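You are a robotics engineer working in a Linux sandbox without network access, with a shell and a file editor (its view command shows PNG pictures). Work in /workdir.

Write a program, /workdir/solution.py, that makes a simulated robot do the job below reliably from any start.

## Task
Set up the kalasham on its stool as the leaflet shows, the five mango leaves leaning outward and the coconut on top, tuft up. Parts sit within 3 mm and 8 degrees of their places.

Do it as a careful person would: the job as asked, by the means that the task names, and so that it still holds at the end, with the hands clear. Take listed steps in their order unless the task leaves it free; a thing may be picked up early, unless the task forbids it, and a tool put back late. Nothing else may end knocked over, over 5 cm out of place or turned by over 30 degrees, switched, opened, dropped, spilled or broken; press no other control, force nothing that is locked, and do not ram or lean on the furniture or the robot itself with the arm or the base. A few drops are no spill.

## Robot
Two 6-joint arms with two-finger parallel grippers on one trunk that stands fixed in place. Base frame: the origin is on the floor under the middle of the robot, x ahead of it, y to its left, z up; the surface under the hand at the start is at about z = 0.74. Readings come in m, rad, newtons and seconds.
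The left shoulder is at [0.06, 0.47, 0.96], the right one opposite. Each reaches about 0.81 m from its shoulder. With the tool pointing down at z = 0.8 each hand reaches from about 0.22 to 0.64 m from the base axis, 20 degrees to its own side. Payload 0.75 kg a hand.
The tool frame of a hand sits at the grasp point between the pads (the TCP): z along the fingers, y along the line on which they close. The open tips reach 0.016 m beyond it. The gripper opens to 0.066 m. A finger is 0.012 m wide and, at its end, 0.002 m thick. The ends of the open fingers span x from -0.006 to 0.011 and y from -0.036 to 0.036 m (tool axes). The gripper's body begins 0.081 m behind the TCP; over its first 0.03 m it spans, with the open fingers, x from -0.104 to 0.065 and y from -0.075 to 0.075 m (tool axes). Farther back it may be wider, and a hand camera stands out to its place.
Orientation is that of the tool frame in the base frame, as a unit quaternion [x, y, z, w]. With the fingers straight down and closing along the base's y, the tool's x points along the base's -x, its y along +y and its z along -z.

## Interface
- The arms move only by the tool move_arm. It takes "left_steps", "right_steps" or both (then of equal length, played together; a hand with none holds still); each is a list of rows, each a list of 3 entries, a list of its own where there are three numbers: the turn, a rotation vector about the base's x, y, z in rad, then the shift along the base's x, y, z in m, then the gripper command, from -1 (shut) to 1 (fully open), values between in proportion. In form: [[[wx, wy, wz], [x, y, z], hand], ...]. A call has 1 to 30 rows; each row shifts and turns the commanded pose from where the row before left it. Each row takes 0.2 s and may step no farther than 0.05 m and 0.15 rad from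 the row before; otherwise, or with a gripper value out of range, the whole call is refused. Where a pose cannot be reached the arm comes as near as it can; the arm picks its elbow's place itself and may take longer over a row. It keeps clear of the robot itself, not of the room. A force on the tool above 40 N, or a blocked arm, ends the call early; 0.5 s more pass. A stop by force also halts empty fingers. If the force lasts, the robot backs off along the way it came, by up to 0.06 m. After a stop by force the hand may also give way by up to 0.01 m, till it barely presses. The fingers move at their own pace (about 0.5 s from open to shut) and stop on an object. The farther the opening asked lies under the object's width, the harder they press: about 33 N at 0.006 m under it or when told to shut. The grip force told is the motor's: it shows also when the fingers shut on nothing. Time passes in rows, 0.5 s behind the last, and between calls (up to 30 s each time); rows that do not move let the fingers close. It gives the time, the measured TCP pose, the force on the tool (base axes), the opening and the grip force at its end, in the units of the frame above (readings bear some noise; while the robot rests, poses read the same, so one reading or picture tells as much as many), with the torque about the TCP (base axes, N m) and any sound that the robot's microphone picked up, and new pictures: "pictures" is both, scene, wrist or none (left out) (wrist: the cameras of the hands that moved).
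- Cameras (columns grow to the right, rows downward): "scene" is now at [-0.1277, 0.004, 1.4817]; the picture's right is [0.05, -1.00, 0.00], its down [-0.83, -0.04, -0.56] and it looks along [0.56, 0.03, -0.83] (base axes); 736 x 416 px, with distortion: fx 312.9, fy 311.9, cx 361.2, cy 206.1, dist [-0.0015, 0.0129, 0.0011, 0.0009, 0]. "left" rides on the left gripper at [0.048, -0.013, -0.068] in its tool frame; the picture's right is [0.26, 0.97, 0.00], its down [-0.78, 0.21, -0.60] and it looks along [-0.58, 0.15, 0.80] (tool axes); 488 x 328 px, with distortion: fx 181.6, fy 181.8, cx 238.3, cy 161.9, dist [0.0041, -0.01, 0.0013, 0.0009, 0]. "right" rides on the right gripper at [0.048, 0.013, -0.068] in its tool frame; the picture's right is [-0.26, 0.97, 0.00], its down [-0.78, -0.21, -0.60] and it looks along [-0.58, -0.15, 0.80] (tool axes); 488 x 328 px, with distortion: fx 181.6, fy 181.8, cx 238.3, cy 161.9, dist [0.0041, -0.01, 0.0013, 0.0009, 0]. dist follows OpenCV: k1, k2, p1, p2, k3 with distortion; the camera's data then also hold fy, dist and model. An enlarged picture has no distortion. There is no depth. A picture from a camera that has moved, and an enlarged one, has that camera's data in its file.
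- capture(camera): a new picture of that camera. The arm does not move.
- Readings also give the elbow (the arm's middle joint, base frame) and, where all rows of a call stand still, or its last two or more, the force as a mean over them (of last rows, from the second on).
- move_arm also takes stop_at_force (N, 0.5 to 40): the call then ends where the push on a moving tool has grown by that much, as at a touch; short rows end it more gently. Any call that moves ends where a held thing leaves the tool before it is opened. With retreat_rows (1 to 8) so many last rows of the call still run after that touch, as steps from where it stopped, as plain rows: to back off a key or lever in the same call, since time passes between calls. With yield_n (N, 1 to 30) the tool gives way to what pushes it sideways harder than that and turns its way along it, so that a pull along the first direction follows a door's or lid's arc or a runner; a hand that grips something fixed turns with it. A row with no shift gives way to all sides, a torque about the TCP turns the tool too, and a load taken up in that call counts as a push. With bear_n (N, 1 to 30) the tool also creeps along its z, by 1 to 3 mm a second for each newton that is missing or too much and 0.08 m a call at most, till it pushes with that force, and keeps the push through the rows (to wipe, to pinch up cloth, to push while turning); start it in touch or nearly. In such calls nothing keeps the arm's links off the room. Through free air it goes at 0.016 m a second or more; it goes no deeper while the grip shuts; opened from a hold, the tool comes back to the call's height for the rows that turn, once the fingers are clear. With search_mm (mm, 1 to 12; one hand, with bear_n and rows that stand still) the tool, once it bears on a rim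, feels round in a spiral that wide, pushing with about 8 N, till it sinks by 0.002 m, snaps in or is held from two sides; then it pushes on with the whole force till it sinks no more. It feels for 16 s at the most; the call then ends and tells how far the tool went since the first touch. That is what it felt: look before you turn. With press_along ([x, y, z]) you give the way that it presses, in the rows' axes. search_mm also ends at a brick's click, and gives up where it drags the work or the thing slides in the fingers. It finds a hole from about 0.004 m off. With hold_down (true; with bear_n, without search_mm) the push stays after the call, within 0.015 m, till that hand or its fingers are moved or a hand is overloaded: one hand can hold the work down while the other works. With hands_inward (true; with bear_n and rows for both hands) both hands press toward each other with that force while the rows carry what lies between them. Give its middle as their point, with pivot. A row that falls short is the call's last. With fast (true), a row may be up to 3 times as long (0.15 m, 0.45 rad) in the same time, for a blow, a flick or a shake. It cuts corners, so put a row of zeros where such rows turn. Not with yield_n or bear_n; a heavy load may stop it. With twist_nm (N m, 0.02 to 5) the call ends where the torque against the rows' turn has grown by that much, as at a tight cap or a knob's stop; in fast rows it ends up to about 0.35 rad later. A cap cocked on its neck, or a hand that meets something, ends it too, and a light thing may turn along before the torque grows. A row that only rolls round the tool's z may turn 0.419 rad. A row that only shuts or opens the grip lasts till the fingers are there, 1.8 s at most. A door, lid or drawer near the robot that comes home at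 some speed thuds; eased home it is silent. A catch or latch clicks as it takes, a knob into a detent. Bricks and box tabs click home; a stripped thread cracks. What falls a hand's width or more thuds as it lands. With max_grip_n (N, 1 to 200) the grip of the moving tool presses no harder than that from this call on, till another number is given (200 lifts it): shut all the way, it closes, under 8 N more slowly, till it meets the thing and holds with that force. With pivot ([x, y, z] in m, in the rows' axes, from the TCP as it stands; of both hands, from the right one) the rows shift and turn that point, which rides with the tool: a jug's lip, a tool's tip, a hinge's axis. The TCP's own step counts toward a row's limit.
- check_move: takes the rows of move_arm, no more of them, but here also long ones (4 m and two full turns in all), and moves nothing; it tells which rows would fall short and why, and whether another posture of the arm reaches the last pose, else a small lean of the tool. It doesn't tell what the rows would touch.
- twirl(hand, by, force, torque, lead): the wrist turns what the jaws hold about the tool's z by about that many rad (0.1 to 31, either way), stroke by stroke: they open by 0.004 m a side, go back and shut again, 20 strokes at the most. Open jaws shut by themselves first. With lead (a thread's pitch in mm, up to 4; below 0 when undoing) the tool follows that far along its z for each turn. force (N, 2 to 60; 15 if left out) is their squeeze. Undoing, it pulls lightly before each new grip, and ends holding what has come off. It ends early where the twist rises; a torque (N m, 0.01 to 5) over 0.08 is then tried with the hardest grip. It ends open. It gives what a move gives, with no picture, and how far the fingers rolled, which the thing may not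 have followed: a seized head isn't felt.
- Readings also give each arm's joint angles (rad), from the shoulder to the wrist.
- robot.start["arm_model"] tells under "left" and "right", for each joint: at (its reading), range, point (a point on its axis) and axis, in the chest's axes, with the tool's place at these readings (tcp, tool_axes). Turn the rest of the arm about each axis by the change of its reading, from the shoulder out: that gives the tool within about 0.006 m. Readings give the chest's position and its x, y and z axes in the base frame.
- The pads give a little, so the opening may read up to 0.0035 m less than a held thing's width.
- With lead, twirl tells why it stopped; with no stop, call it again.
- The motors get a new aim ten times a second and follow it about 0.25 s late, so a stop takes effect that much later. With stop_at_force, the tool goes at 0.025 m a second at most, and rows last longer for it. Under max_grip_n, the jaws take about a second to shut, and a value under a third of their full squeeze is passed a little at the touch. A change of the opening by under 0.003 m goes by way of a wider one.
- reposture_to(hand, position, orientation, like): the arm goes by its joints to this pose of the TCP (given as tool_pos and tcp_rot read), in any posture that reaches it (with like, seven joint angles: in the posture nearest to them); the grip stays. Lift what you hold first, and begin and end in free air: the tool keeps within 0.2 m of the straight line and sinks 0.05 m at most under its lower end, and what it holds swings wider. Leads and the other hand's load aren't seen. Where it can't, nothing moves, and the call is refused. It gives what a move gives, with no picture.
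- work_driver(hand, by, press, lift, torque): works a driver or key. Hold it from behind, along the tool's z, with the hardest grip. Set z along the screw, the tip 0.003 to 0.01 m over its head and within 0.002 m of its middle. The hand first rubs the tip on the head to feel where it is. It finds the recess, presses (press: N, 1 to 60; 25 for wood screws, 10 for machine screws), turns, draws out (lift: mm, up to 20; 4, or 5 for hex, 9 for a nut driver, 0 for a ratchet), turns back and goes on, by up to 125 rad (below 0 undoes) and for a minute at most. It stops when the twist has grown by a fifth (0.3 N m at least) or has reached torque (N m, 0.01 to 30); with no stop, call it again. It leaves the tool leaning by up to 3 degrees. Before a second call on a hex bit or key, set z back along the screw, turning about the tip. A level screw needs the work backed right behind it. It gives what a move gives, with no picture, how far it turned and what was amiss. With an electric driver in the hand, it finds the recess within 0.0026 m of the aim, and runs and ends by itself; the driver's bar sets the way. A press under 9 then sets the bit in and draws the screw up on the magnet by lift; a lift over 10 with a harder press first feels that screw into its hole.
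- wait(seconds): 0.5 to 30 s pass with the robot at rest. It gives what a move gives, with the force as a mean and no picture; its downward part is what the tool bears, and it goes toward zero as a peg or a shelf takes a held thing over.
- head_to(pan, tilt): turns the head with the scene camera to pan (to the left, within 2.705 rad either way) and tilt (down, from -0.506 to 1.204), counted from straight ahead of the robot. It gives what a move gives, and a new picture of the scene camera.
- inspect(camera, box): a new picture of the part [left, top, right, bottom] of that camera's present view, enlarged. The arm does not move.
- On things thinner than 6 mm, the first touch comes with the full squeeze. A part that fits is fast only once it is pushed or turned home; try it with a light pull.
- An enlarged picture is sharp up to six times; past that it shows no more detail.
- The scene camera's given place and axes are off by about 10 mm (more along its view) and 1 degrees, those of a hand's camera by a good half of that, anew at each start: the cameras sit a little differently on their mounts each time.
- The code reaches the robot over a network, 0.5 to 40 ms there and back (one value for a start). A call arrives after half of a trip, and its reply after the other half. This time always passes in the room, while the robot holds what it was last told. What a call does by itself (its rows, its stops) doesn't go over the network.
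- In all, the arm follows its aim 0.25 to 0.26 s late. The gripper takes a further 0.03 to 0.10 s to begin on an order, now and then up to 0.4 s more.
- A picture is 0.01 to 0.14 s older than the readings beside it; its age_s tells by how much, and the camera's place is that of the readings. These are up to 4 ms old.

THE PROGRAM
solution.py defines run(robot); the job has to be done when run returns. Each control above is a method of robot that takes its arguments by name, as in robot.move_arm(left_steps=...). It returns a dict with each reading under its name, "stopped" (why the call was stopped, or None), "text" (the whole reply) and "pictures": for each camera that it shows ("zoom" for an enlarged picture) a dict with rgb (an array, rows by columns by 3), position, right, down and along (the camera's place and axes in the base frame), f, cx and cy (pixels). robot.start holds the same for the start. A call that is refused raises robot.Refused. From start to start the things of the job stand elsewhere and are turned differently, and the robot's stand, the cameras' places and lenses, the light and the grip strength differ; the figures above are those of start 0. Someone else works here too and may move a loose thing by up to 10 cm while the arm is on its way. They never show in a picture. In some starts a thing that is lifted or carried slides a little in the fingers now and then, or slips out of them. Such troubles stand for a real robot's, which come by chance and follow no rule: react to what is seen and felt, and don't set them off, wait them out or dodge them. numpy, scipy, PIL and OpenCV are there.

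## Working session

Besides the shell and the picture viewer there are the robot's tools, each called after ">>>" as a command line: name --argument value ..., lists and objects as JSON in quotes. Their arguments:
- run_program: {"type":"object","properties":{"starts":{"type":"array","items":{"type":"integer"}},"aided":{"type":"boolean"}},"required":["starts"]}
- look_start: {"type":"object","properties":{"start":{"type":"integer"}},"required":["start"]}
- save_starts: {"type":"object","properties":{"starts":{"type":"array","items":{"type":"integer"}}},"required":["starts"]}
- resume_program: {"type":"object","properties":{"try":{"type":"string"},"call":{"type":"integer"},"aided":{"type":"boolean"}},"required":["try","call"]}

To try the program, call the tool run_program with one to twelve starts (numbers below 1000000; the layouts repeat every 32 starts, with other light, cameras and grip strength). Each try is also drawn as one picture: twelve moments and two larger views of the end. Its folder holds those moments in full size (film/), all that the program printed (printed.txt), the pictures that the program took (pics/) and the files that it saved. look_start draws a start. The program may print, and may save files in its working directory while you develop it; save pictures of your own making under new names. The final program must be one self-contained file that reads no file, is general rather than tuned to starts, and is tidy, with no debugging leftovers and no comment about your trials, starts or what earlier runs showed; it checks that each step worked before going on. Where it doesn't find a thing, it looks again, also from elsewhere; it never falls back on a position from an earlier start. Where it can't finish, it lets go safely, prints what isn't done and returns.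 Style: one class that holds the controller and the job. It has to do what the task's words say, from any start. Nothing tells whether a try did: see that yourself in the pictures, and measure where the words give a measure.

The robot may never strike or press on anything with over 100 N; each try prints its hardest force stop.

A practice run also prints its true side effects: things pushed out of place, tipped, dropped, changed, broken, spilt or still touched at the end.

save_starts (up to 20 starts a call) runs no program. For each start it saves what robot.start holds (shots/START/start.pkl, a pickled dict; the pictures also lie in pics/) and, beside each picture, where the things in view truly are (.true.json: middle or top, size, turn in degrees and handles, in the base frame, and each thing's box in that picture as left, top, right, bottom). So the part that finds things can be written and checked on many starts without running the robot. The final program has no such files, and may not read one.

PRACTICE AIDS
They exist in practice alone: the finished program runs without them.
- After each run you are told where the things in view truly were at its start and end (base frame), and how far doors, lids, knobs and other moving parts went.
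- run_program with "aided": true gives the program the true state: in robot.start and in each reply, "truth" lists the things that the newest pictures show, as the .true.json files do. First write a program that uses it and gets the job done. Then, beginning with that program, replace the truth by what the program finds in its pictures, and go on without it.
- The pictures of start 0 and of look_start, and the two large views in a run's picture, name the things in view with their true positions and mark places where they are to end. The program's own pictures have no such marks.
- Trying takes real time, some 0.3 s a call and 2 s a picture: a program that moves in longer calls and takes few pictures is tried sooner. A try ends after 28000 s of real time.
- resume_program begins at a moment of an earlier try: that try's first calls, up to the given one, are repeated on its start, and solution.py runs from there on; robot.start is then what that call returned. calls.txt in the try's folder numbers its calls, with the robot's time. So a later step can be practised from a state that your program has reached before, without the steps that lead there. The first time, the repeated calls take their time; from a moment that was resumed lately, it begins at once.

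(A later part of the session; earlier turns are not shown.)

```bash
cd /workdir; cat src/r_skills.py
```

```text
    # ------------------------------------------------------------ taking, passing and setting down

    def approach(self, hand, name, grasp):
        """Brings the open fingers before a part, where that hand's camera sees it well, and measures it again."""
        T, middle = self.where(name), self.middle(name)
        before_it = back(T @ grasp['at'], STANDOFF)
        tools = [turned(back(before_it, far), turn, middle)
                 for far, turn in zip(self.random.uniform(0, 0.03, 60), self.random.normal(0, 20 * DEG, (60, 3)))]
        q, straight = postures(self.arm[hand], np.array(tools)), self.reach(hand, before_it)
        things = self.obstacles(hand)
        q = q[(slack(q) > 0.05) & (travel(q, straight) < 0.17) & (self.clearance(hand, q, things, WIDEST) > 6 * MM)]
        self.opening[hand] = WIDEST if len(q) else grasp['opening']
        others = [thing for thing in things if length((thing[1] - T).ravel()) > 1e-9]
        focus = carry(T @ grasp['at'], FINGERTIP)
        post = self.best_view(hand, q[:16], [(self.shape(name), T)], focus, others, straight)[0] if len(q) else straight
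        self.go(hand, post, still=3)
        own, head = self.views((hand, 'scene'), self.extent(name), name)
        views = [dict(own, doubt=doubt(0, 0)), dict(head, doubt=VIEW_DOUBT[1])]
        worth, = self.measure({name: doubt(3 * MM, 4 * DEG)}, views)
        if worth < SURE:
            raise Setback(f'the {kind_of(name)} is not where it was')

    def pinch(self, hand, tool, grasp):
        """Goes in to a tool frame and shuts the fingers. Gives the part's frame in the tool's, as it should be then."""
        self.opening[hand], self.attempts = grasp['opening'], 0
        self.go(hand, self.reach(hand, back(tool, 45 * MM)), still=2)
        self.settle(hand, back(tool, 22 * MM), tool, limit=1.1 * MM)
        self.glide(hand, back(tool, 11 * MM), tool, still=2)
        self.grip(hand, 0, max_grip_n=int(grasp['force']))
        if 'base' in grasp and grasp['width'] + 6 * MM < self.width(hand) < 22 * MM:
            # The leaf has jammed half rolled against the felt; lifted, it rolls on.
            self.glide(hand, raised(self.tool(hand), 8 * MM), still=3)
        width = self.width(hand)
        if abs(width - grasp['width']) < 6 * MM and width > grasp['width'] / 2 - 1.2 * MM and not self.empty(hand):
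            return inverse(grasp['holds'])
        if 'base' in grasp and abs(width - self.grasps['leaf']['width'][grasp['base']]) < 6 * MM < width:
            return inverse(grasp['at'])
        self.let_go(hand, grasp['opening'])
        raise Setback(f'the fingers shut to {width / MM:.0f} mm instead of {grasp["width"] / MM:.0f}')

    def let_go(self, hand, opening):
        """Opens the fingers and draws them back."""
        if self.held[hand] is not None:
            name = self.held[hand][0]
            if self.held[OTHER[hand]] is None or self.held[OTHER[hand]][0] != name:
                self.at[name] = self.where(name)
        self.held[hand] = None
        self.grip(hand, opening)
        tool = linkage(self.arm[hand], self.wanted[hand])[0]
        way = np.array([back(tool, far * MM) for far in (10, 20, 32, 45)])
        self.glide(hand, *way[slack(postures(self.arm[hand], way)) > -0.05], pace=0.25)

    def come_to(self, name):
        """Brings a hand before a loose part. Gives the hand, its grasp and the part's frame as that hand sees it."""
        _, hand, grasp = self.best_grasp(name, self.at[name])
        for _ in range(3):
            if hand is None:
                raise Setback(f'there is no way to grasp the {kind_of(name)}')
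            self.rest(OTHER[hand])
            self.approach(hand, name, grasp)
            seen = self.at[name]
            sunk = lowered(self.shape(name), seen, -UP, self.ground())[2, 3] - seen[2, 3]
            sunk = sunk if -3 * MM < sunk < 6 * MM else 0
            self.at[name] = raised(seen, sunk)
            looker, (_, hand, grasp) = hand, self.best_grasp(name, self.at[name], loyalty=3)
            if hand == looker:
                if travel(postures(self.arm[hand], back(seen @ grasp['at'], STANDOFF)), self.wanted[hand]) < 0.25:
                    return hand, grasp, seen
        raise Setback(f'no grasp of the {kind_of(name)} stays possible')

    def take(self, name):
        """Picks a loose part up. A grasp that fails is remembered."""
        hand, grasp, seen = self.come_to(name)
        self.tried.append(seen @ grasp['at'])
        self.held[hand] = (name, self.pinch(hand, seen @ grasp['at'], grasp))
        if name == 'pot' and self.round_neck('marigold'):
            del self.at['marigold']
        self.done = [other for other in self.done if other != name and other in self.at]
        self.lift(hand, grasp['opening'], self.at.pop(name))
        self.tried.pop()
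        self.fruitless = 0

    def draw_out(self, hand):
        """Draws a leaf up out of its slot, in a grip too light to wedge it there."""
        tool = self.tool(hand)
        self.play(hand, [], still=4, max_grip_n=5)
        for step in range(9):
            risen = (self.tool(hand) - tool)[2, 3]
            if risen > 17 * MM:
                return self.play(hand, [], still=5, max_grip_n=FULL_GRIP)
            q = self.reach(hand, raised(tool, risen + 4 * MM))
            self.play(hand, [q + (0.2 + 0.05 * step) * SAG * levers(self.arm[hand], q, FINGERTIP)], still=2)
        self.glide(hand, self.tool(hand))
        self.play(hand, [], still=1, max_grip_n=FULL_GRIP)
        raise Setback('the leaf is stuck in its slot')

    def lift(self, hand, opening, T):
        """Lifts what the fingers have shut on from a frame. If it is stuck or not held well, it is let go again."""
        name, tool = self.held[hand][0], self.tool(hand)
        low, high = raised(tool, 25 * MM), raised(tool, rise(kind_of(name), T))
        try:
            if name in LEAVES and T[2, 2] > 0.97:
                self.draw_out(hand)
            self.glide(hand, low, high, pace=0.25, still=3)
            self.learn(hand, 0.7)
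            if not self.check_load(hand):
                self.go(hand, self.reach(hand, high))
                self.glide(hand, low, raised(tool, 3 * MM), pace=0.25)
                raise Setback(f'the {kind_of(name)} is not in the hand as it should be')
        except Setback:
            self.let_go(hand, opening)
            self.at[name] = T
            raise

    def show(self, hand):
        """Raises and turns a hand so that the head sees more of its load."""
        (name, G), tool = self.held[hand], self.tool(hand)
        tools = [raised(turned(tool, turn, tool[:3, 3]), 50 * MM) for turn in self.random.normal(0, 35 * DEG, (80, 3))]
        q = postures(self.arm[hand], np.array(tools))
        q = q[(slack(q) > 0.08) & (travel(q, self.wanted[hand]) < 0.35)]
        q = q[self.clearance(hand, q, self.obstacles(hand), carried=self.held[hand]) > 12 * MM][:12]

        def doubt_left(posture):
            limbs = self.limbs(hand, posture)
            shape, T = self.shape(name), limbs[0][1] @ G
            return blur(self.insight('scene', self.head, [(shape, T)], carry(T, shape['middle']), limbs))

        if len(q):
            self.go(hand, min(q, key=doubt_left), still=3)

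    def check_load(self, hand):
        """Measures how a part lies in the fingers. Gives whether it was seen there."""
        for attempt in range(3):
            if self.empty(hand):
                break
            if attempt:
                self.show(hand)
            if self.measure_load(hand, 1 + attempt):
                return True
        return False

    def measure_load(self, hand, leeway):
        name, G = self.held[hand]
        tool, shape = self.tool(hand), self.shape(name)
        views = self.views((hand, 'scene'), self.extent(name, leeway * 30 * MM), name)
        views = [dict(views[0], doubt=doubt(0.3 * MM, 0)), dict(views[1], doubt=VIEW_DOUBT[1] * leeway)]
        best, turns = dict(worth=0), [tool[:3, 1] * swung for swung in (0, 18, -18, 36, -36, 60, -60, 90, -90)]
        if name in LEAVES:
            turns[3:3] = [(tool @ G)[:3, 2] * rolled for rolled in (20, -20, 90, -90)]
        for turn in turns:
            T = turned(tool @ G, turn * DEG, carry(tool, FINGERTIP))
            slide = dict(coconut=5, leaf=3).get(kind_of(name), 2) * MM
            spread = swinging(tool, carry(T, shape['middle']), slide, 7 * DEG)
            (result,), moved = fit([(shape, T, spread)], views)
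            best = max(best, rated(kind_of(name), shape, result, moved), key=lambda item: item['worth'])
            if best['worth'] > (0.65 if name == 'coconut' else 0.55):
                break
        if best['worth'] > SURE:
            self.note(name, best['T'])
        return best['worth'] > SURE

    def centre_marigold(self):
        """Grips the marigold where it lies askew on the pot, levels it round the neck and lets it go over its seat."""
        self.count_done('marigold')
        hand, grasp, seen = self.come_to('marigold')
        self.pinch(hand, seen @ grasp['at'], grasp)
        seat = self.seat_for('marigold')
        tilts = np.linspace(rotvec(seen[:3, :3] @ seat[:3, :3].T), 0, 5)
        way = [raised(turned(seat, tilt, seat[:3, 3]), (6 + 44 * np.sin(length(tilt))) * MM) @ grasp['at']
               for tilt in tilts]
        tool = raised(way[-1], -2 * MM)
        self.glide(hand, raised(self.tool(hand), 3 * MM), *way, tool, still=2)
        for _ in range(2):
            if MM < length(self.miss(hand, tool, FINGERTIP)) < 4 * MM:
                self.learn(hand, 0.8)
                self.glide(hand, tool, still=2)
        self.let_go(hand, grasp['opening'])
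        self.review()

    def pass_over(self, giver):
        """Passes a part to the other hand. Gives whether a way to do so was found."""
        name, taker = self.held[giver][0], OTHER[giver]
        plan = self.meeting(giver)
        if plan is None:
            return False
        q, grasp = plan
        self.rest(taker)
        self.go(giver, q, still=3)
        self.approach(taker, name, grasp)
        self.held[taker] = (name, self.pinch(taker, self.where(name) @ grasp['at'], grasp))
        self.let_go(giver, self.width(giver) + 12 * MM)
        self.rest(giver)
        if not self.check_load(taker):
            raise Setback(f'the {kind_of(name)} was not passed on as it should be')
        return True

    def put_down(self, hand):
        """Sets a hand's load down on the felt."""
        name, G = self.held[hand]
        goal = self.spare_place(hand)
        if goal is None:
            raise Setback(f'there is no place to put the {kind_of(name)} down')
        tool = goal @ inverse(G)
        self.go(hand, self.reach(hand, raised(tool, 40 * MM)), still=3)
        self.settle(hand, raised(tool, 12 * MM), tool, limit=2 * MM)
        self.glide(hand, raised(tool, -MM), still=2)
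        if self.miss(hand, tool, FINGERTIP)[2] > 2 * MM:
            # It has met the ground early: the hand stops pressing before it lets go.
            self.glide(hand, raised(self.tool(hand), -MM), still=2)
        self.let_go(hand, self.width(hand) + (24 if name == 'coconut' else 10) * MM)

    def measure_on(self, name, posts, shift, turn, others=()):
        """Measures a part together with what it is to sit on. Gives whether both were made out."""
        support = SEATS[kind_of(name)].support
        views = self.looks(posts, np.vstack([self.extent(name, 8 * MM), self.extent(support, 5 * MM)]))
        return min(self.measure(paired(name, shift, turn), self.veiled(views, name, support), others=others)) > SURE

    def misfit(self, name):
        """How far a part is beside its seat, how far above it, and by what angle it is off."""
        T, seat = self.where(name), self.seat_for(name)
        return length((T - seat)[:2, 3]), (T - seat)[2, 3], gap(T, seat)[1]

    def line_up(self, hand, seat, lead, posts, extra=0):
        """Brings a held part over its seat, shifted by a lead, and measures it there. Gives its height over the
        seat, the change of posture per metre of height, and by how many times the allowed it would miss going down.

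        The shoulder alone does the lowering, as the other joints would stick and slip on the way."""
        name, G = self.held[hand]
        way, foot = SEATS[kind_of(name)], UP * self.shape(name)['skin'][:, 2].min()
        point, tool = carry(G, foot), shifted(seat, lead + way.entry * UP) @ inverse(G)
        q = self.reach(hand, tool)
        lift = np.eye(6)[1] / levers(self.arm[hand], q, point)[1]
        hover = raised(linkage(self.arm[hand], q + (way.hover - way.entry) * lift)[0], extra)
        self.settle(hand, hover, raised(hover, -10 * MM), point, 0.7 * MM + extra / 8)
        if not self.measure_on(name, posts, 1.5 * MM + extra / 14, (2 + extra / (7 * MM)) * DEG):
            raise Setback(f'the {kind_of(name)} and the {way.support} cannot be made out together')
        seat = shifted(self.seat_for(name), lead)
        height = (carry(self.where(name), foot) - carry(seat, foot))[2]
        entering = linkage(self.arm[hand], self.posture(hand) - (height - way.entry) * lift)[0] @ self.held[hand][1]
        aside = length((carry(entering, foot) - carry(seat, foot))[:2])
        return height, lift, max(aside / (0.8 * MM), gap(entering, seat)[1] / way.lean)

    def bring(self, hand, seat):
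        """Carries a part to well over its seat. Gives whether it still lies in the fingers as it did."""
        name, G = self.held[hand]
        self.go(hand, self.reach(hand, raised(seat, SEATS[kind_of(name)].hover + 30 * MM) @ inverse(G)), still=3)
        if name in HEAVY and not self.check_load(hand):
            raise Setback(f'the {kind_of(name)} is not in the hand as it should be')
        return angle(G[:3, 2], self.held[hand][1][:3, 2]) < 6 * DEG

    def posts_for(self, hand, seat, enough=0.62):
        """Posts from which a held part is seen well together with its seat, out of the way of the arm that holds it."""
        name, G = self.held[hand]
        shape, way = self.shape(name), SEATS[kind_of(name)]
        high, tool, low = (raised(seat, height) @ inverse(G) for height in (way.hover + 30 * MM, way.hover, way.drop))
        arm = [limb for T in (high, low) for limb in self.limbs(hand, self.reach(hand, T))]
        arm += self.limbs(hand, self.reach(hand, back(low, 45 * MM)))[1:]
        parts, things = [(shape, tool @ G), (self.shape(way.support), self.at[way.support])], self.solids(way.support)
        focus = carry(raised(seat, way.hover - 4 * MM), UP * shape['skin'][:, 2].min())
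        own = self.insight(hand, tool @ self.arm[hand]['mount'], parts, focus, things + [(arm[0][0], tool)])
        posts = self.lookouts(OTHER[hand], parts, focus, things + arm, own * (blur(own) < 5), enough)
        return posts + [(hand, None)] * int(blur(own) < 5 or len(posts) < 2)

    def place(self, hand, seat, posts):
        """Lines a held part up over its seat, by what the cameras see, lowers it and lets it go.

        The stack has some play, which is used to keep it over the middle of the stool.
        If a part comes down beside its seat, that drift is allowed for in the next attempt."""
        name, drift = self.held[hand][0], np.zeros(3)
        way, stacked = SEATS[kind_of(name)], name in HEAVY
        lead = limited((self.at['stool'] - seat)[:3, 3] * [1, 1, 0], MM) * stacked
        self.line_up(hand, seat, lead, posts, 14 * MM)
        for attempt in range(10):
            if attempt in (4, 7):
                posts = self.posts_for(hand, seat, 0)
            height, lift, miss = self.line_up(hand, self.seat_for(name), lead - drift, posts)
            if miss > 1 + 0.15 * attempt:
                continue
            hover = self.wanted[hand]
            self.move(hand, [hover - (height - (way.drop or -1.5 * MM)) * lift], 0.1, still=2)
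            if way.drop:
                break
            seen = self.measure_on(name, posts, 2 * MM, 3 * DEG)
            aside, above, _ = self.misfit(name)
            if name in LEAVES and aside < 3 * MM and above < way.stuck:
                self.move(hand, [self.wanted[hand] - np.clip(2 * above - 2 * MM, 0, 8 * MM) * lift], 0.1, still=1)
                break
            if name not in LEAVES and seen and aside < 1.8 * MM and above < way.stuck:
                allowed = (1.2 + 0.2 * attempt) * (1.5 if name == 'coconut' else 1) * MM
                if not stacked or length(self.offset(name)) < allowed:
                    break
                lead = limited(lead - 0.6 * self.offset(name), 1.3 * MM)
            elif seen and aside > 1.2 * MM:
                beside = (self.where(name) - self.seat_for(name))[:3, 3] * [1, 1, 0]
                drift = limited(drift + limited(0.5 * beside, 1.3 * MM), 3 * MM)
            self.move(hand, [hover + 0.2 * height * lift], 0.15, still=1)
        else:
            raise Setback(f'the {kind_of(name)} does not go into its place')
        self.let_go(hand, self.width(hand) + 10 * MM)

    def offset(self, name):
        """How far a part is beside the middle of the stool."""
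        return (self.middle(name) - self.at['stool'][:3, 3]) * [1, 1, 0]

    def sits_well(self, name):
        """Whether a part is where it belongs. A leaf that is down in its socket can't be far off; of the others,
        most is asked just after they have been put there, when they are seen best."""
        aside, above, turn = self.misfit(name)
        if name in LEAVES:
            return aside < 4 * MM and above < (4 if 'coconut' in self.done else 2.6) * MM and turn < 9 * DEG
        if name != self.latest or self.placings[name] > 3:
            return aside < 5 * MM and -6 * MM < above < 3.5 * MM and turn < 9.5 * DEG
        centred = name == 'coconut' or length(self.offset(name)) < 2.4 * MM
        return centred and max(aside, abs(above)) < 2.3 * MM and turn < dict(collar=6, marigold=5).get(name, 3) * DEG

    def seated(self, name, posts):
        """Measures a part that has been let go on its support. Gives whether it sits well."""
        self.at[name] = self.seat_for(name)
        return self.measure_on(name, posts, 3 * MM, 5 * DEG, hanging(name, self.at[name])) and self.sits_well(name)

    def count_done(self, name):
        self.done.append(name)
        self.latest = name
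        self.placings[name] += 1
```

```bash
cd /workdir; cat src/t_job.py; cat src/q_plan.py
```

```text
    # ------------------------------------------------------------ the job

    def easiest(self, names):
        return min(names, key=lambda name: self.best_grasp(name, self.at[name])[0]) if len(names) > 1 else names[0]

    def missed(self, name):
        """How often it has not worked to take a part up from where it is."""
        return sum(length(spot - self.middle(name)) < 40 * MM for spot in self.misses)

    def fetch(self, name):
        """Gets the part, or one like it, into a hand."""
        for hand in HANDS:
            self.rest(hand)
        self.follow_stool()
        if not self.loose(kind_of(name)):
            self.search(name)
        fallen = [other for other in self.loose(kind_of(name)) if self.over_stool(self.middle(other))]
        name = self.easiest(fallen or self.loose(kind_of(name)))
        if not fallen or self.missed(name) > 1:
            found = self.locate(name)
            if not found:
                raise Setback(f'the {kind_of(name)} is not where it was')
            name = self.easiest(found)
        if name in ROUND and self.at[name][2, 2] < 0.5:
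            if self.best_grasp(name, self.at[name], loyalty=0)[0] > DETOUR + 1.5 and (turn := self.best_swivel(name)):
                return self.swivel(name, turn)
        if name in LEAVES and self.at[name][2, 2] < 0.97 and not self.over_stool(self.middle(name)):
            cost = self.best_grasp(name, self.at[name], loyalty=0)[0] + 3 * self.missed(name)
            if cost > 10:
                after, hand, stroke = self.best_push(name)
                if after < cost - 2:
                    self.misses.clear()
                    return self.push_leaf(name, hand, stroke)
        self.misses.append(self.middle(name))
        self.take(name)
        self.misses.pop()

    def clear_early(self):
        """Takes up a leaf that the stack would bar, so that it is put elsewhere. Gives whether it took one."""
        for leaf in filter(self.soon_barred, LEAVES):
            if self.clearings < 5:
                self.clearings += 1
                for found in filter(self.soon_barred, self.locate(leaf)):
                    self.take(found)
                    return True
        return False

    def advance(self, name):
        """Takes the job one step toward having a part in its place."""
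        self.relays.clear()
        hand = next((hand for hand in HANDS if self.held[hand]), None)
        if hand is None and name not in LEAVES and name not in self.at:
            # Before it is sought elsewhere: it may have fallen into its place, or nearly.
            self.at[name] = self.seats(name)[0]
            self.count_done(name)
            self.review()
            if name in self.at:
                return None
        above = [other for other in self.done if stage(other) > stage(name) and other != 'marigold']
        if hand is None and self.round_neck(name):
            return self.centre_marigold()
        if hand is None:
            return self.take(above[-1]) if above else self.clear_early() or self.fetch(name)
        held, G = self.held[hand]
        if self.unsure:
            self.review()
            self.unsure = False
            return None
        if stage(held) != stage(name):
            return self.put_down(hand)
        seats = self.next_seats(held)
        self.attempts += 1
        # The coconut is hard to put down and take again, so at first the arm may stretch farther for it.
        cost = self.setting(hand, reserve=-0.015 if held == 'coconut' and self.attempts < 3 else RESERVE)
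        cost += self.carrying(hand, held, self.wanted[hand], seats @ inverse(G))
        seat = seats[cost.argmin()]
        if cost.min() == np.inf or self.attempts > 4:
            if kind_of(held) not in ('leaf', 'collar') or not self.pass_over(hand):
                self.balks[held, hand] += 1
                self.put_down(hand)
        elif self.bring(hand, seat):
            posts = self.posts_for(hand, seat)
            self.place(hand, seat, posts)
            self.count_done(held)
            if not self.seated(held, posts):
                raise Setback(f'the {kind_of(held)} does not sit well')

    def turn_crown(self, views):
        """Finds how the collar is turned, together with the leaves that stand in it."""
        crown = ['collar'] + [leaf for leaf in LEAVES if leaf in self.done]
        views, centre = self.veiled(views, *crown), self.at['collar'][:3, 3]

        def match(turn):
            frames = [turned(self.at[name], turn * UP, centre) for name in crown]
            parts = [(self.shape(name), T, doubt(MM, 1.5 * DEG)) for name, T in zip(crown, frames)]
            results, _ = fit(parts, views, False)
            return np.mean([result['match'] for result in results]) + 0.03 * (turn == 0)

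        turn = max(np.arange(-8, 8) * 4.5 * DEG, key=match)
        self.at.update({name: turned(self.at[name], turn * UP, centre) for name in crown})

    def judge(self, name, views):
        """Measures a part that should be in its place. Gives whether it sits well, or None if it isn't there."""
        support = SEATS[kind_of(name)].support
        if support not in self.at or name == 'pot' and 'ring' not in self.at:
            return None
        if name == 'collar':
            self.turn_crown(views)
        self.at[name] = self.seat_for(name) if name in LEAVES else levelled(self.at[name], self.seat_for(name))
        shown = [outline(view, self.shape(name), self.at[name])[0] for view in self.veiled(views, name)]
        if sum(map(len, shown)) < 45:
            return True
        spreads = {name: doubt(2.5 * MM, 4 * DEG), support: doubt(0.5 * MM, 0.2 * DEG)}
        if name == 'pot' and 'collar' in self.done:
            # Its rim is hidden now, and with the collar level on it, it can't have risen or tipped.
            spreads[name] = doubt(np.array([2, 2, 0.2]) * MM, 0.5 * DEG)
        others = [] if any(stage(other) > stage(name) for other in self.done) else hanging(name, self.at[name])
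        worth, _ = self.measure(spreads, self.veiled(views, name, support), 5, others)
        return self.sits_well(name) if worth > SURE else None

    def review(self):
        """Measures the stool and all that stands on it; what is amiss in three looks counts as not done."""
        free = [hand for hand in HANDS if not self.held[hand]]
        for hand in free:
            self.rest(hand)
        self.follow_stool()
        doubtful, askew = sorted(self.done, key=stage), {}
        for _ in range(3):
            if not doubtful:
                break
            hand = max(free, key=lambda hand: SIDE[hand] * self.at['stool'][1, 3] + self.random.uniform(0, 0.1))
            top = [name for name in doubtful if stage(name) >= stage(doubtful[-1]) - 1]
            posts = self.lookouts(hand, [(self.shape(name), self.at[name]) for name in top],
                                  np.mean([self.at[name][:3, 3] for name in top], 0),
                                  self.solids(*top) + self.limbs(OTHER[hand]) + self.loads())
            views = self.looks(posts, np.vstack([self.extent(name) for name in ['stool'] + self.done]))
            self.rest(hand)
            for name in list(doubtful):
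                verdict = self.judge(name, views)
                if verdict:
                    doubtful.remove(name)
                elif verdict is not None:
                    askew[name] = self.at[name]
        # What bears a part that sits well must be there; what a stray part may hide is judged once that is taken up.
        highest, self.unsure = max([stage(name) for name in self.done if name not in doubtful], default=0), False
        for name in reversed(doubtful):
            self.at[name] = askew.get(name, self.at[name])
            if any(stage(other) > stage(name) for other in self.strays()):
                self.unsure = True
            elif name in askew or name in LEAVES or stage(name) >= highest:
                self.done.remove(name)
                if name not in askew:
                    del self.at[name]

    def strays(self):
        """The parts, other than leaves, that lie askew on the stool or may have fallen there."""
        return [name for name in PARTS if name not in LEAVES and name not in self.done and not self.holder(name)
                and (name not in self.at or self.over_stool(self.middle(name)))]

    def recover(self):
        """After a setback: finds out what the hands still hold and what still stands."""
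        for hand in HANDS:
            if self.empty(hand):
                self.held[hand] = None
            elif not self.held[hand] and not self.opening[hand]:
                self.let_go(hand, self.width(hand) + 10 * MM)
        if all(self.held.values()):
            giver = min(HANDS, key=self.width)
            self.let_go(giver, self.width(giver) + 12 * MM)
        for hand in HANDS:
            if self.held[hand]:
                self.rest(OTHER[hand])
                self.rest(hand)
                if not self.check_load(hand):
                    self.put_down(hand)
        self.review()

    def work(self):
        """Goes on till all sits well, or till it has been set back too often."""
        setbacks, shaken, reviewed = 0, False, set()
        for _ in range(150):
            try:
                todo = [name for name in PARTS if name not in self.done]
                if not self.ready:
                    self.prepare()
                elif shaken:
                    self.recover()
                    shaken, reviewed = False, set(self.done)
                elif todo in ([], ['coconut']) and reviewed != set(self.done):
                    self.review()
                    reviewed = set(self.done)
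                elif todo:
                    self.advance(todo[0])
                else:
                    break
            except (Setback, LookupError, ValueError) as setback:
                self.report(f'Setback: {setback}.')
                setbacks, shaken = setbacks + 1, self.ready
                if setbacks > self.patience or self.fruitless > 2:
                    break

    def finish(self):
        """Puts down what the hands still hold, takes them clear and tells how far the job has got."""
        for hand in HANDS:
            for _ in range(3):
                with suppress(Setback):
                    if self.held[hand]:
                        self.put_down(hand)
                    self.rest(hand)
                    break
        missing = [name for name in PARTS if name not in self.done]
        self.report('Not in place: ' + ', '.join(missing) + '.' if missing else 'The kalasham is set up.')

    def report(self, text):
        print(text)
    # ------------------------------------------------------------ planning

    def seats(self, name):
        """The frames that a part may have in its place; a support that isn't in its own counts as being there."""
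        kind, support = kind_of(name), SEATS[kind_of(name)].support
        base = self.at[support] if support in ['stool'] + self.done else self.seats(support)[0]
        base = base @ frame(p=SEATS[kind].height * UP)
        if kind == 'leaf':
            taken = [self.at[other][:3, 3] for other in self.done if other in LEAVES and other != name]
            return np.array([T for T in base @ SOCKETS if all(length(T[:3, 3] - p) > 25 * MM for p in taken)])
        # One socket is to face the robot, as nearly as can be with a leaf pointing to a side of the stool.
        ahead = spin(2, np.pi + wrap(bearing(self.at['stool'][:3, 0]), 18 * DEG))
        return frame(ahead @ symmetries(kind)[:, :3, :3], base[:3, 3])

    def next_seats(self, name):
        """The seats to choose from now: the far sockets come first, as other leaves would bar the way to them."""
        seats = self.seats(name)
        far = (seats[:, 0, 3] > self.at['stool'][0, 3] + 20 * MM) & (name in LEAVES)
        return seats[far] if far.any() else seats

    def seat_for(self, name):
        """The seat that is nearest to a part as it is now."""
        seats, T = self.seats(name), self.where(name)
        if name == 'collar':
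            seats = seats[0] @ frame(spin(2, np.arange(20) * 18 * DEG))
        seat = seats[length((seats - T).reshape(-1, 16)).argmin()]
        return seat if kind_of(name) in ('leaf', 'collar') else levelled(T, seat)

    def round_neck(self, name):
        """Whether a part is the marigold and lies or hangs round the pot's neck."""
        return name == 'marigold' and name in self.at and max(np.divide(self.misfit(name)[:2], (15, 28))) < MM

    def ease(self, hand, ways, things, opening, graze=0, reserve=RESERVE):
        """What it costs the tool to pass each row of frames: infinite where joints or room don't allow it.

        The joints keep a reserve of their range. With graze, so much of the room may be missing, at a high cost."""
        q = postures(self.arm[hand], np.stack(ways, 1))
        spare = np.minimum(slack(q).min(1), 0.9 - np.ptp(q, axis=1).max(1))
        free, opening = np.where(spare > reserve, 1.0, -1.0), np.broadcast_to(opening, len(q))
        for key in range(len(ways)):
            live = np.flatnonzero(free > -graze)
            free[live] = np.minimum(free[live], self.clearance(hand, q[live, key], things, opening[live]))
        tight = np.exp(-np.abs(free) / (2.5 * MM)) + (free < 0) * (6 - free / (0.3 * MM))
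        return np.where(free > -graze, np.exp(-np.maximum(spare, -1) / 0.15) + tight, np.inf)

    def placing(self, hand, name, holds, widths, goals=None, reserve=RESERVE):
        """The cost of setting a part down, for each way to hold it and each goal (its seats if none are given)."""
        seat = SEATS[kind_of(name)]
        hover, drop = (seat.hover, seat.drop) if goals is None else (10 * MM, 0)
        goals = self.next_seats(name) if goals is None else goals
        tools = raised(goals @ holds[:, None], drop).reshape(-1, 4, 4)
        ways = [tools, raised(tools, hover - drop), raised(tools, hover - drop + 30 * MM), back(tools, 20 * MM),
                back(tools, 45 * MM)]
        opening = np.repeat(np.minimum(widths + 10 * MM, WIDEST), len(goals))
        return self.ease(hand, ways, self.solids(name), opening, 0, reserve).reshape(len(holds), len(goals))

    def setting(self, hand, goals=None, reserve=RESERVE):
        """The cost of setting a hand's load down at each goal, as it is held now."""
        name, G = self.held[hand]
        return self.placing(hand, name, inverse(G)[None], np.array([self.width(hand)]), goals, reserve)[0]

    def carrying(self, hand, name, start, tools):
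        """The cost of carrying a part from postures to tool frames."""
        end = postures(self.arm[hand], tools)
        return 0.3 * travel(start, end) + (3 * self.sway(hand, start, end, (start + end) / 2) if name in HEAVY else 0)

    def relaying(self, hand, name):
        """For each grasp of a leaf in a hand, the cost of having it seated by way of the other hand."""
        grasps = self.grasps['leaf']
        if hand not in self.relays:
            direct = grasps['cost'] + self.placing(OTHER[hand], name, grasps['at'], grasps['width']).min(1)
            good = np.flatnonzero(direct < np.inf)
            good = good[np.argsort(direct[good])][::len(good) // 40 + 1]
            self.crowds.update({i: crowding(grasps, grasps['at'][i], grasps['width'][i])
                                for i in good if i not in self.crowds})
            costs = [direct[i] + self.crowds[i] for i in good]
            self.relays[hand] = np.min(costs + [np.full(len(direct), DETOUR + 2)], 0)
        return DETOUR + self.relays[hand]

    def best_grasp(self, name, T, hands=HANDS, loyalty=0.3):
        """The cost, hand and grasp to take a part at a frame; best is one that can seat it without a change of grip."""
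        kind, shape = kind_of(name), self.shape(name)
        grasps = askew(shape, self.grasps[kind], T) if kind == 'leaf' else all_round(kind, self.grasps[kind], T)
        things = self.solids(name) + [(shape, T)]
        tools, best = T @ grasps['at'], (np.inf, None, None)
        for failed in self.tried:
            grasps['cost'] = grasps['cost'] + 1.5 * np.exp(-length(tools[:, :3, 3] - failed[:3, 3]) / (15 * MM)
                                                           - angle(tools[:, :3, 2], failed[:3, 2]) / (30 * DEG))
        for hand in hands:
            ways = [back(tools, far) for far in (0, 10 * MM, 25 * MM, STANDOFF)]
            cost = self.ease(hand, ways, things, grasps['opening'], 2.5 * MM)
            if self.round_neck(name):
                level = raised(self.seat_for(name), 4 * MM) @ grasps['at']
                cost += self.ease(hand, [level, back(level, 25 * MM)], self.solids(name), grasps['opening'], 2.5 * MM)
            lifted = postures(self.arm[hand], raised(tools, rise(kind, T)))
            live = np.flatnonzero((cost < np.inf) & (slack(lifted) > RESERVE))
            if not len(live):
                continue
            usable = subset(grasps, live)
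            _, first, like = np.unique(usable['number'], return_index=True, return_inverse=True)
            onward = self.placing(hand, name, usable['holds'][first], usable['width'][first])[like]
            onward += self.carrying(hand, name, lifted[live, None], self.next_seats(name) @ usable['holds'][:, None])
            onward = np.minimum(onward.min(1), self.relaying(hand, name)[usable['base']] if kind == 'leaf' else DETOUR)
            way = travel(postures(self.arm[hand], back(tools[live], STANDOFF)), self.wanted[hand])
            cost = cost[live] + usable['cost'] + onward + loyalty * way
            # A hand that has had to put this part down again and again leaves it to the other, if that can take it.
            cost += 1.5 * np.clip(self.balks[name, hand] - 1, 0, 2)
            if cost.min() < best[0]:
                best = (cost.min(), hand, subset(usable, cost.argmin()))
        return best

    def foreseen(self, name, T):
        """The cost of taking a part at a frame once the stack has been built up to it."""
        present = self.at
        coming = [part for part in PARTS[:4] if part not in self.done and stage(part) < stage(name)]
        self.at = dict(present, **{part: self.seats(part)[0] for part in coming})
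        try:
            return self.best_grasp(name, T, loyalty=0)[0]
        finally:
            self.at = present

    def soon_barred(self, name):
        """Whether a leaf lies where it is much easier to take now than it will be beside the stack."""
        if 'collar' in self.done or name not in self.at or length(self.middle(name) - self.at['stool'][:3, 3]) > 0.2:
            return False
        later = self.foreseen(name, self.at[name])
        return later > 11 and self.best_grasp(name, self.at[name], loyalty=0)[0] < later - 3

    def meeting(self, giver):
        """A posture in which a hand can pass on the part that it holds, and the other hand's grasp; or None."""
        (name, G), taker = self.held[giver], OTHER[giver]
        grasps, giving = all_round(kind_of(name), self.grasps[kind_of(name)], np.eye(4)), inverse(G)
        cost = self.placing(taker, name, grasps['at'], grasps['width']).min(1)
        if name in LEAVES:
            cost = np.minimum(cost, self.relaying(taker, name))
        cost += grasps['cost'] + crowding(grasps, giving, self.width(giver))
        grasps, cost = subset(grasps, np.argsort(cost)[:24]), np.sort(cost)[:24]
        spots = self.random.uniform((0.33, -0.3, 0.86), (0.55, 0.3, 1.0), (5000, 3))
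        spots = spots[length((spots - self.at['stool'][:3, 3])[:, :2]) > 0.17]
        R = Rotation.from_quat(self.random.standard_normal((len(spots), 4))).as_matrix()
        frames = frame(R, spots - R @ self.shape(name)['middle'])
        frames = frames[slack(postures(self.arm[giver], frames @ giving)) > 0.15]
        mine = postures(self.arm[giver], frames @ giving)
        theirs = postures(self.arm[taker], frames[:, None] @ grasps['at'])
        risk = 2 * frames[:, 2, 3] + 8 * np.maximum(MARGIN - self.inland(frames @ giving), 0)
        effort = np.exp(-slack(mine) / 0.15) + 0.3 * travel(mine, self.wanted[giver])
        total = cost + np.exp(-slack(theirs) / 0.15) + (risk + effort)[:, None]
        for i, j in zip(*np.unravel_index(np.argsort(total, None)[:60], total.shape)):
            grasp, tool = subset(grasps, j), frames[i:i + 1] @ giving
            taking, things = frames[i:i + 1] @ grasp['at'], self.solids() + self.limbs(giver, mine[i])[2:]
            if (total[i, j] + self.ease(taker, [taking, back(taking, STANDOFF)], things, WIDEST)
                    + self.ease(giver, [tool, back(tool, STANDOFF)], self.solids(), WIDEST))[0] < np.inf:
                return mine[i], grasp
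        return None

    def spare_place(self, hand):
        """A frame on the felt at which a hand can set its load down and it can be taken up better; or None."""
        name = self.held[hand][0]
        shape, board = self.shape(name), self.at['board']
        R = spin(2, np.arange(12) * 30 * DEG) @ spin(1, RESTS[kind_of(name)][0][0] * DEG)
        options = []
        if name == 'coconut':
            goals = frame(R, self.at['stand'][:3, 3] - 4 * MM * UP)
            cost = self.setting(hand, goals)
            if cost.min() < np.inf:
                options.append((cost.min() - 1.5, goals[cost.argmin()]))
        if name in ('ring', 'marigold'):
            R = np.vstack([R, R @ spin(0, np.pi)])
        poses = [self.where(name)[:3, :3]]
        poses += [spin(0, roll * DEG) @ R[0] for roll in (35, -35, 70, -70) if name in LEAVES]
        unsteady = np.repeat([0, 2], [len(R), 12 * len(poses)])
        R = np.vstack([R] + [R[:12] @ R[0].T @ pose for pose in poses])
        x, y = combinations(np.linspace(-0.12, 0.12, 7), np.linspace(-0.34, 0.34, 18))
        spots = carry(board, np.column_stack([x, y, 0 * x]))
        disc = np.vstack([circle(shape['reach'] * share, 5 * MM, 16)[0] for share in (0.2, 0.5, 0.8)])
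        spots = spots[room(spots[:, None] + disc, self.solids(*FURNITURE), 0.05).min(1) > 12 * MM]
        heights = -((shape['skin'] - shape['middle']) @ R[:, 2].T).min(0)
        goals = frame(R, spots[:, None] + heights[:, None] * UP - R @ shape['middle']).reshape(-1, 4, 4)
        cost = self.setting(hand, goals).reshape(len(spots), -1) + unsteady
        usable = np.flatnonzero(cost.min(1) < np.inf)
        near = length(spots[usable] - self.at['stool'][:3, 3]) + self.random.uniform(0, 0.12, len(usable))
        options += [(cost[i].min(), goals[i * len(R) + cost[i].argmin()]) for i in usable[np.argsort(near)[:10]]]
        return min(options, key=lambda option: option[0] + self.foreseen(name, option[1]), default=(0, None))[1]
```

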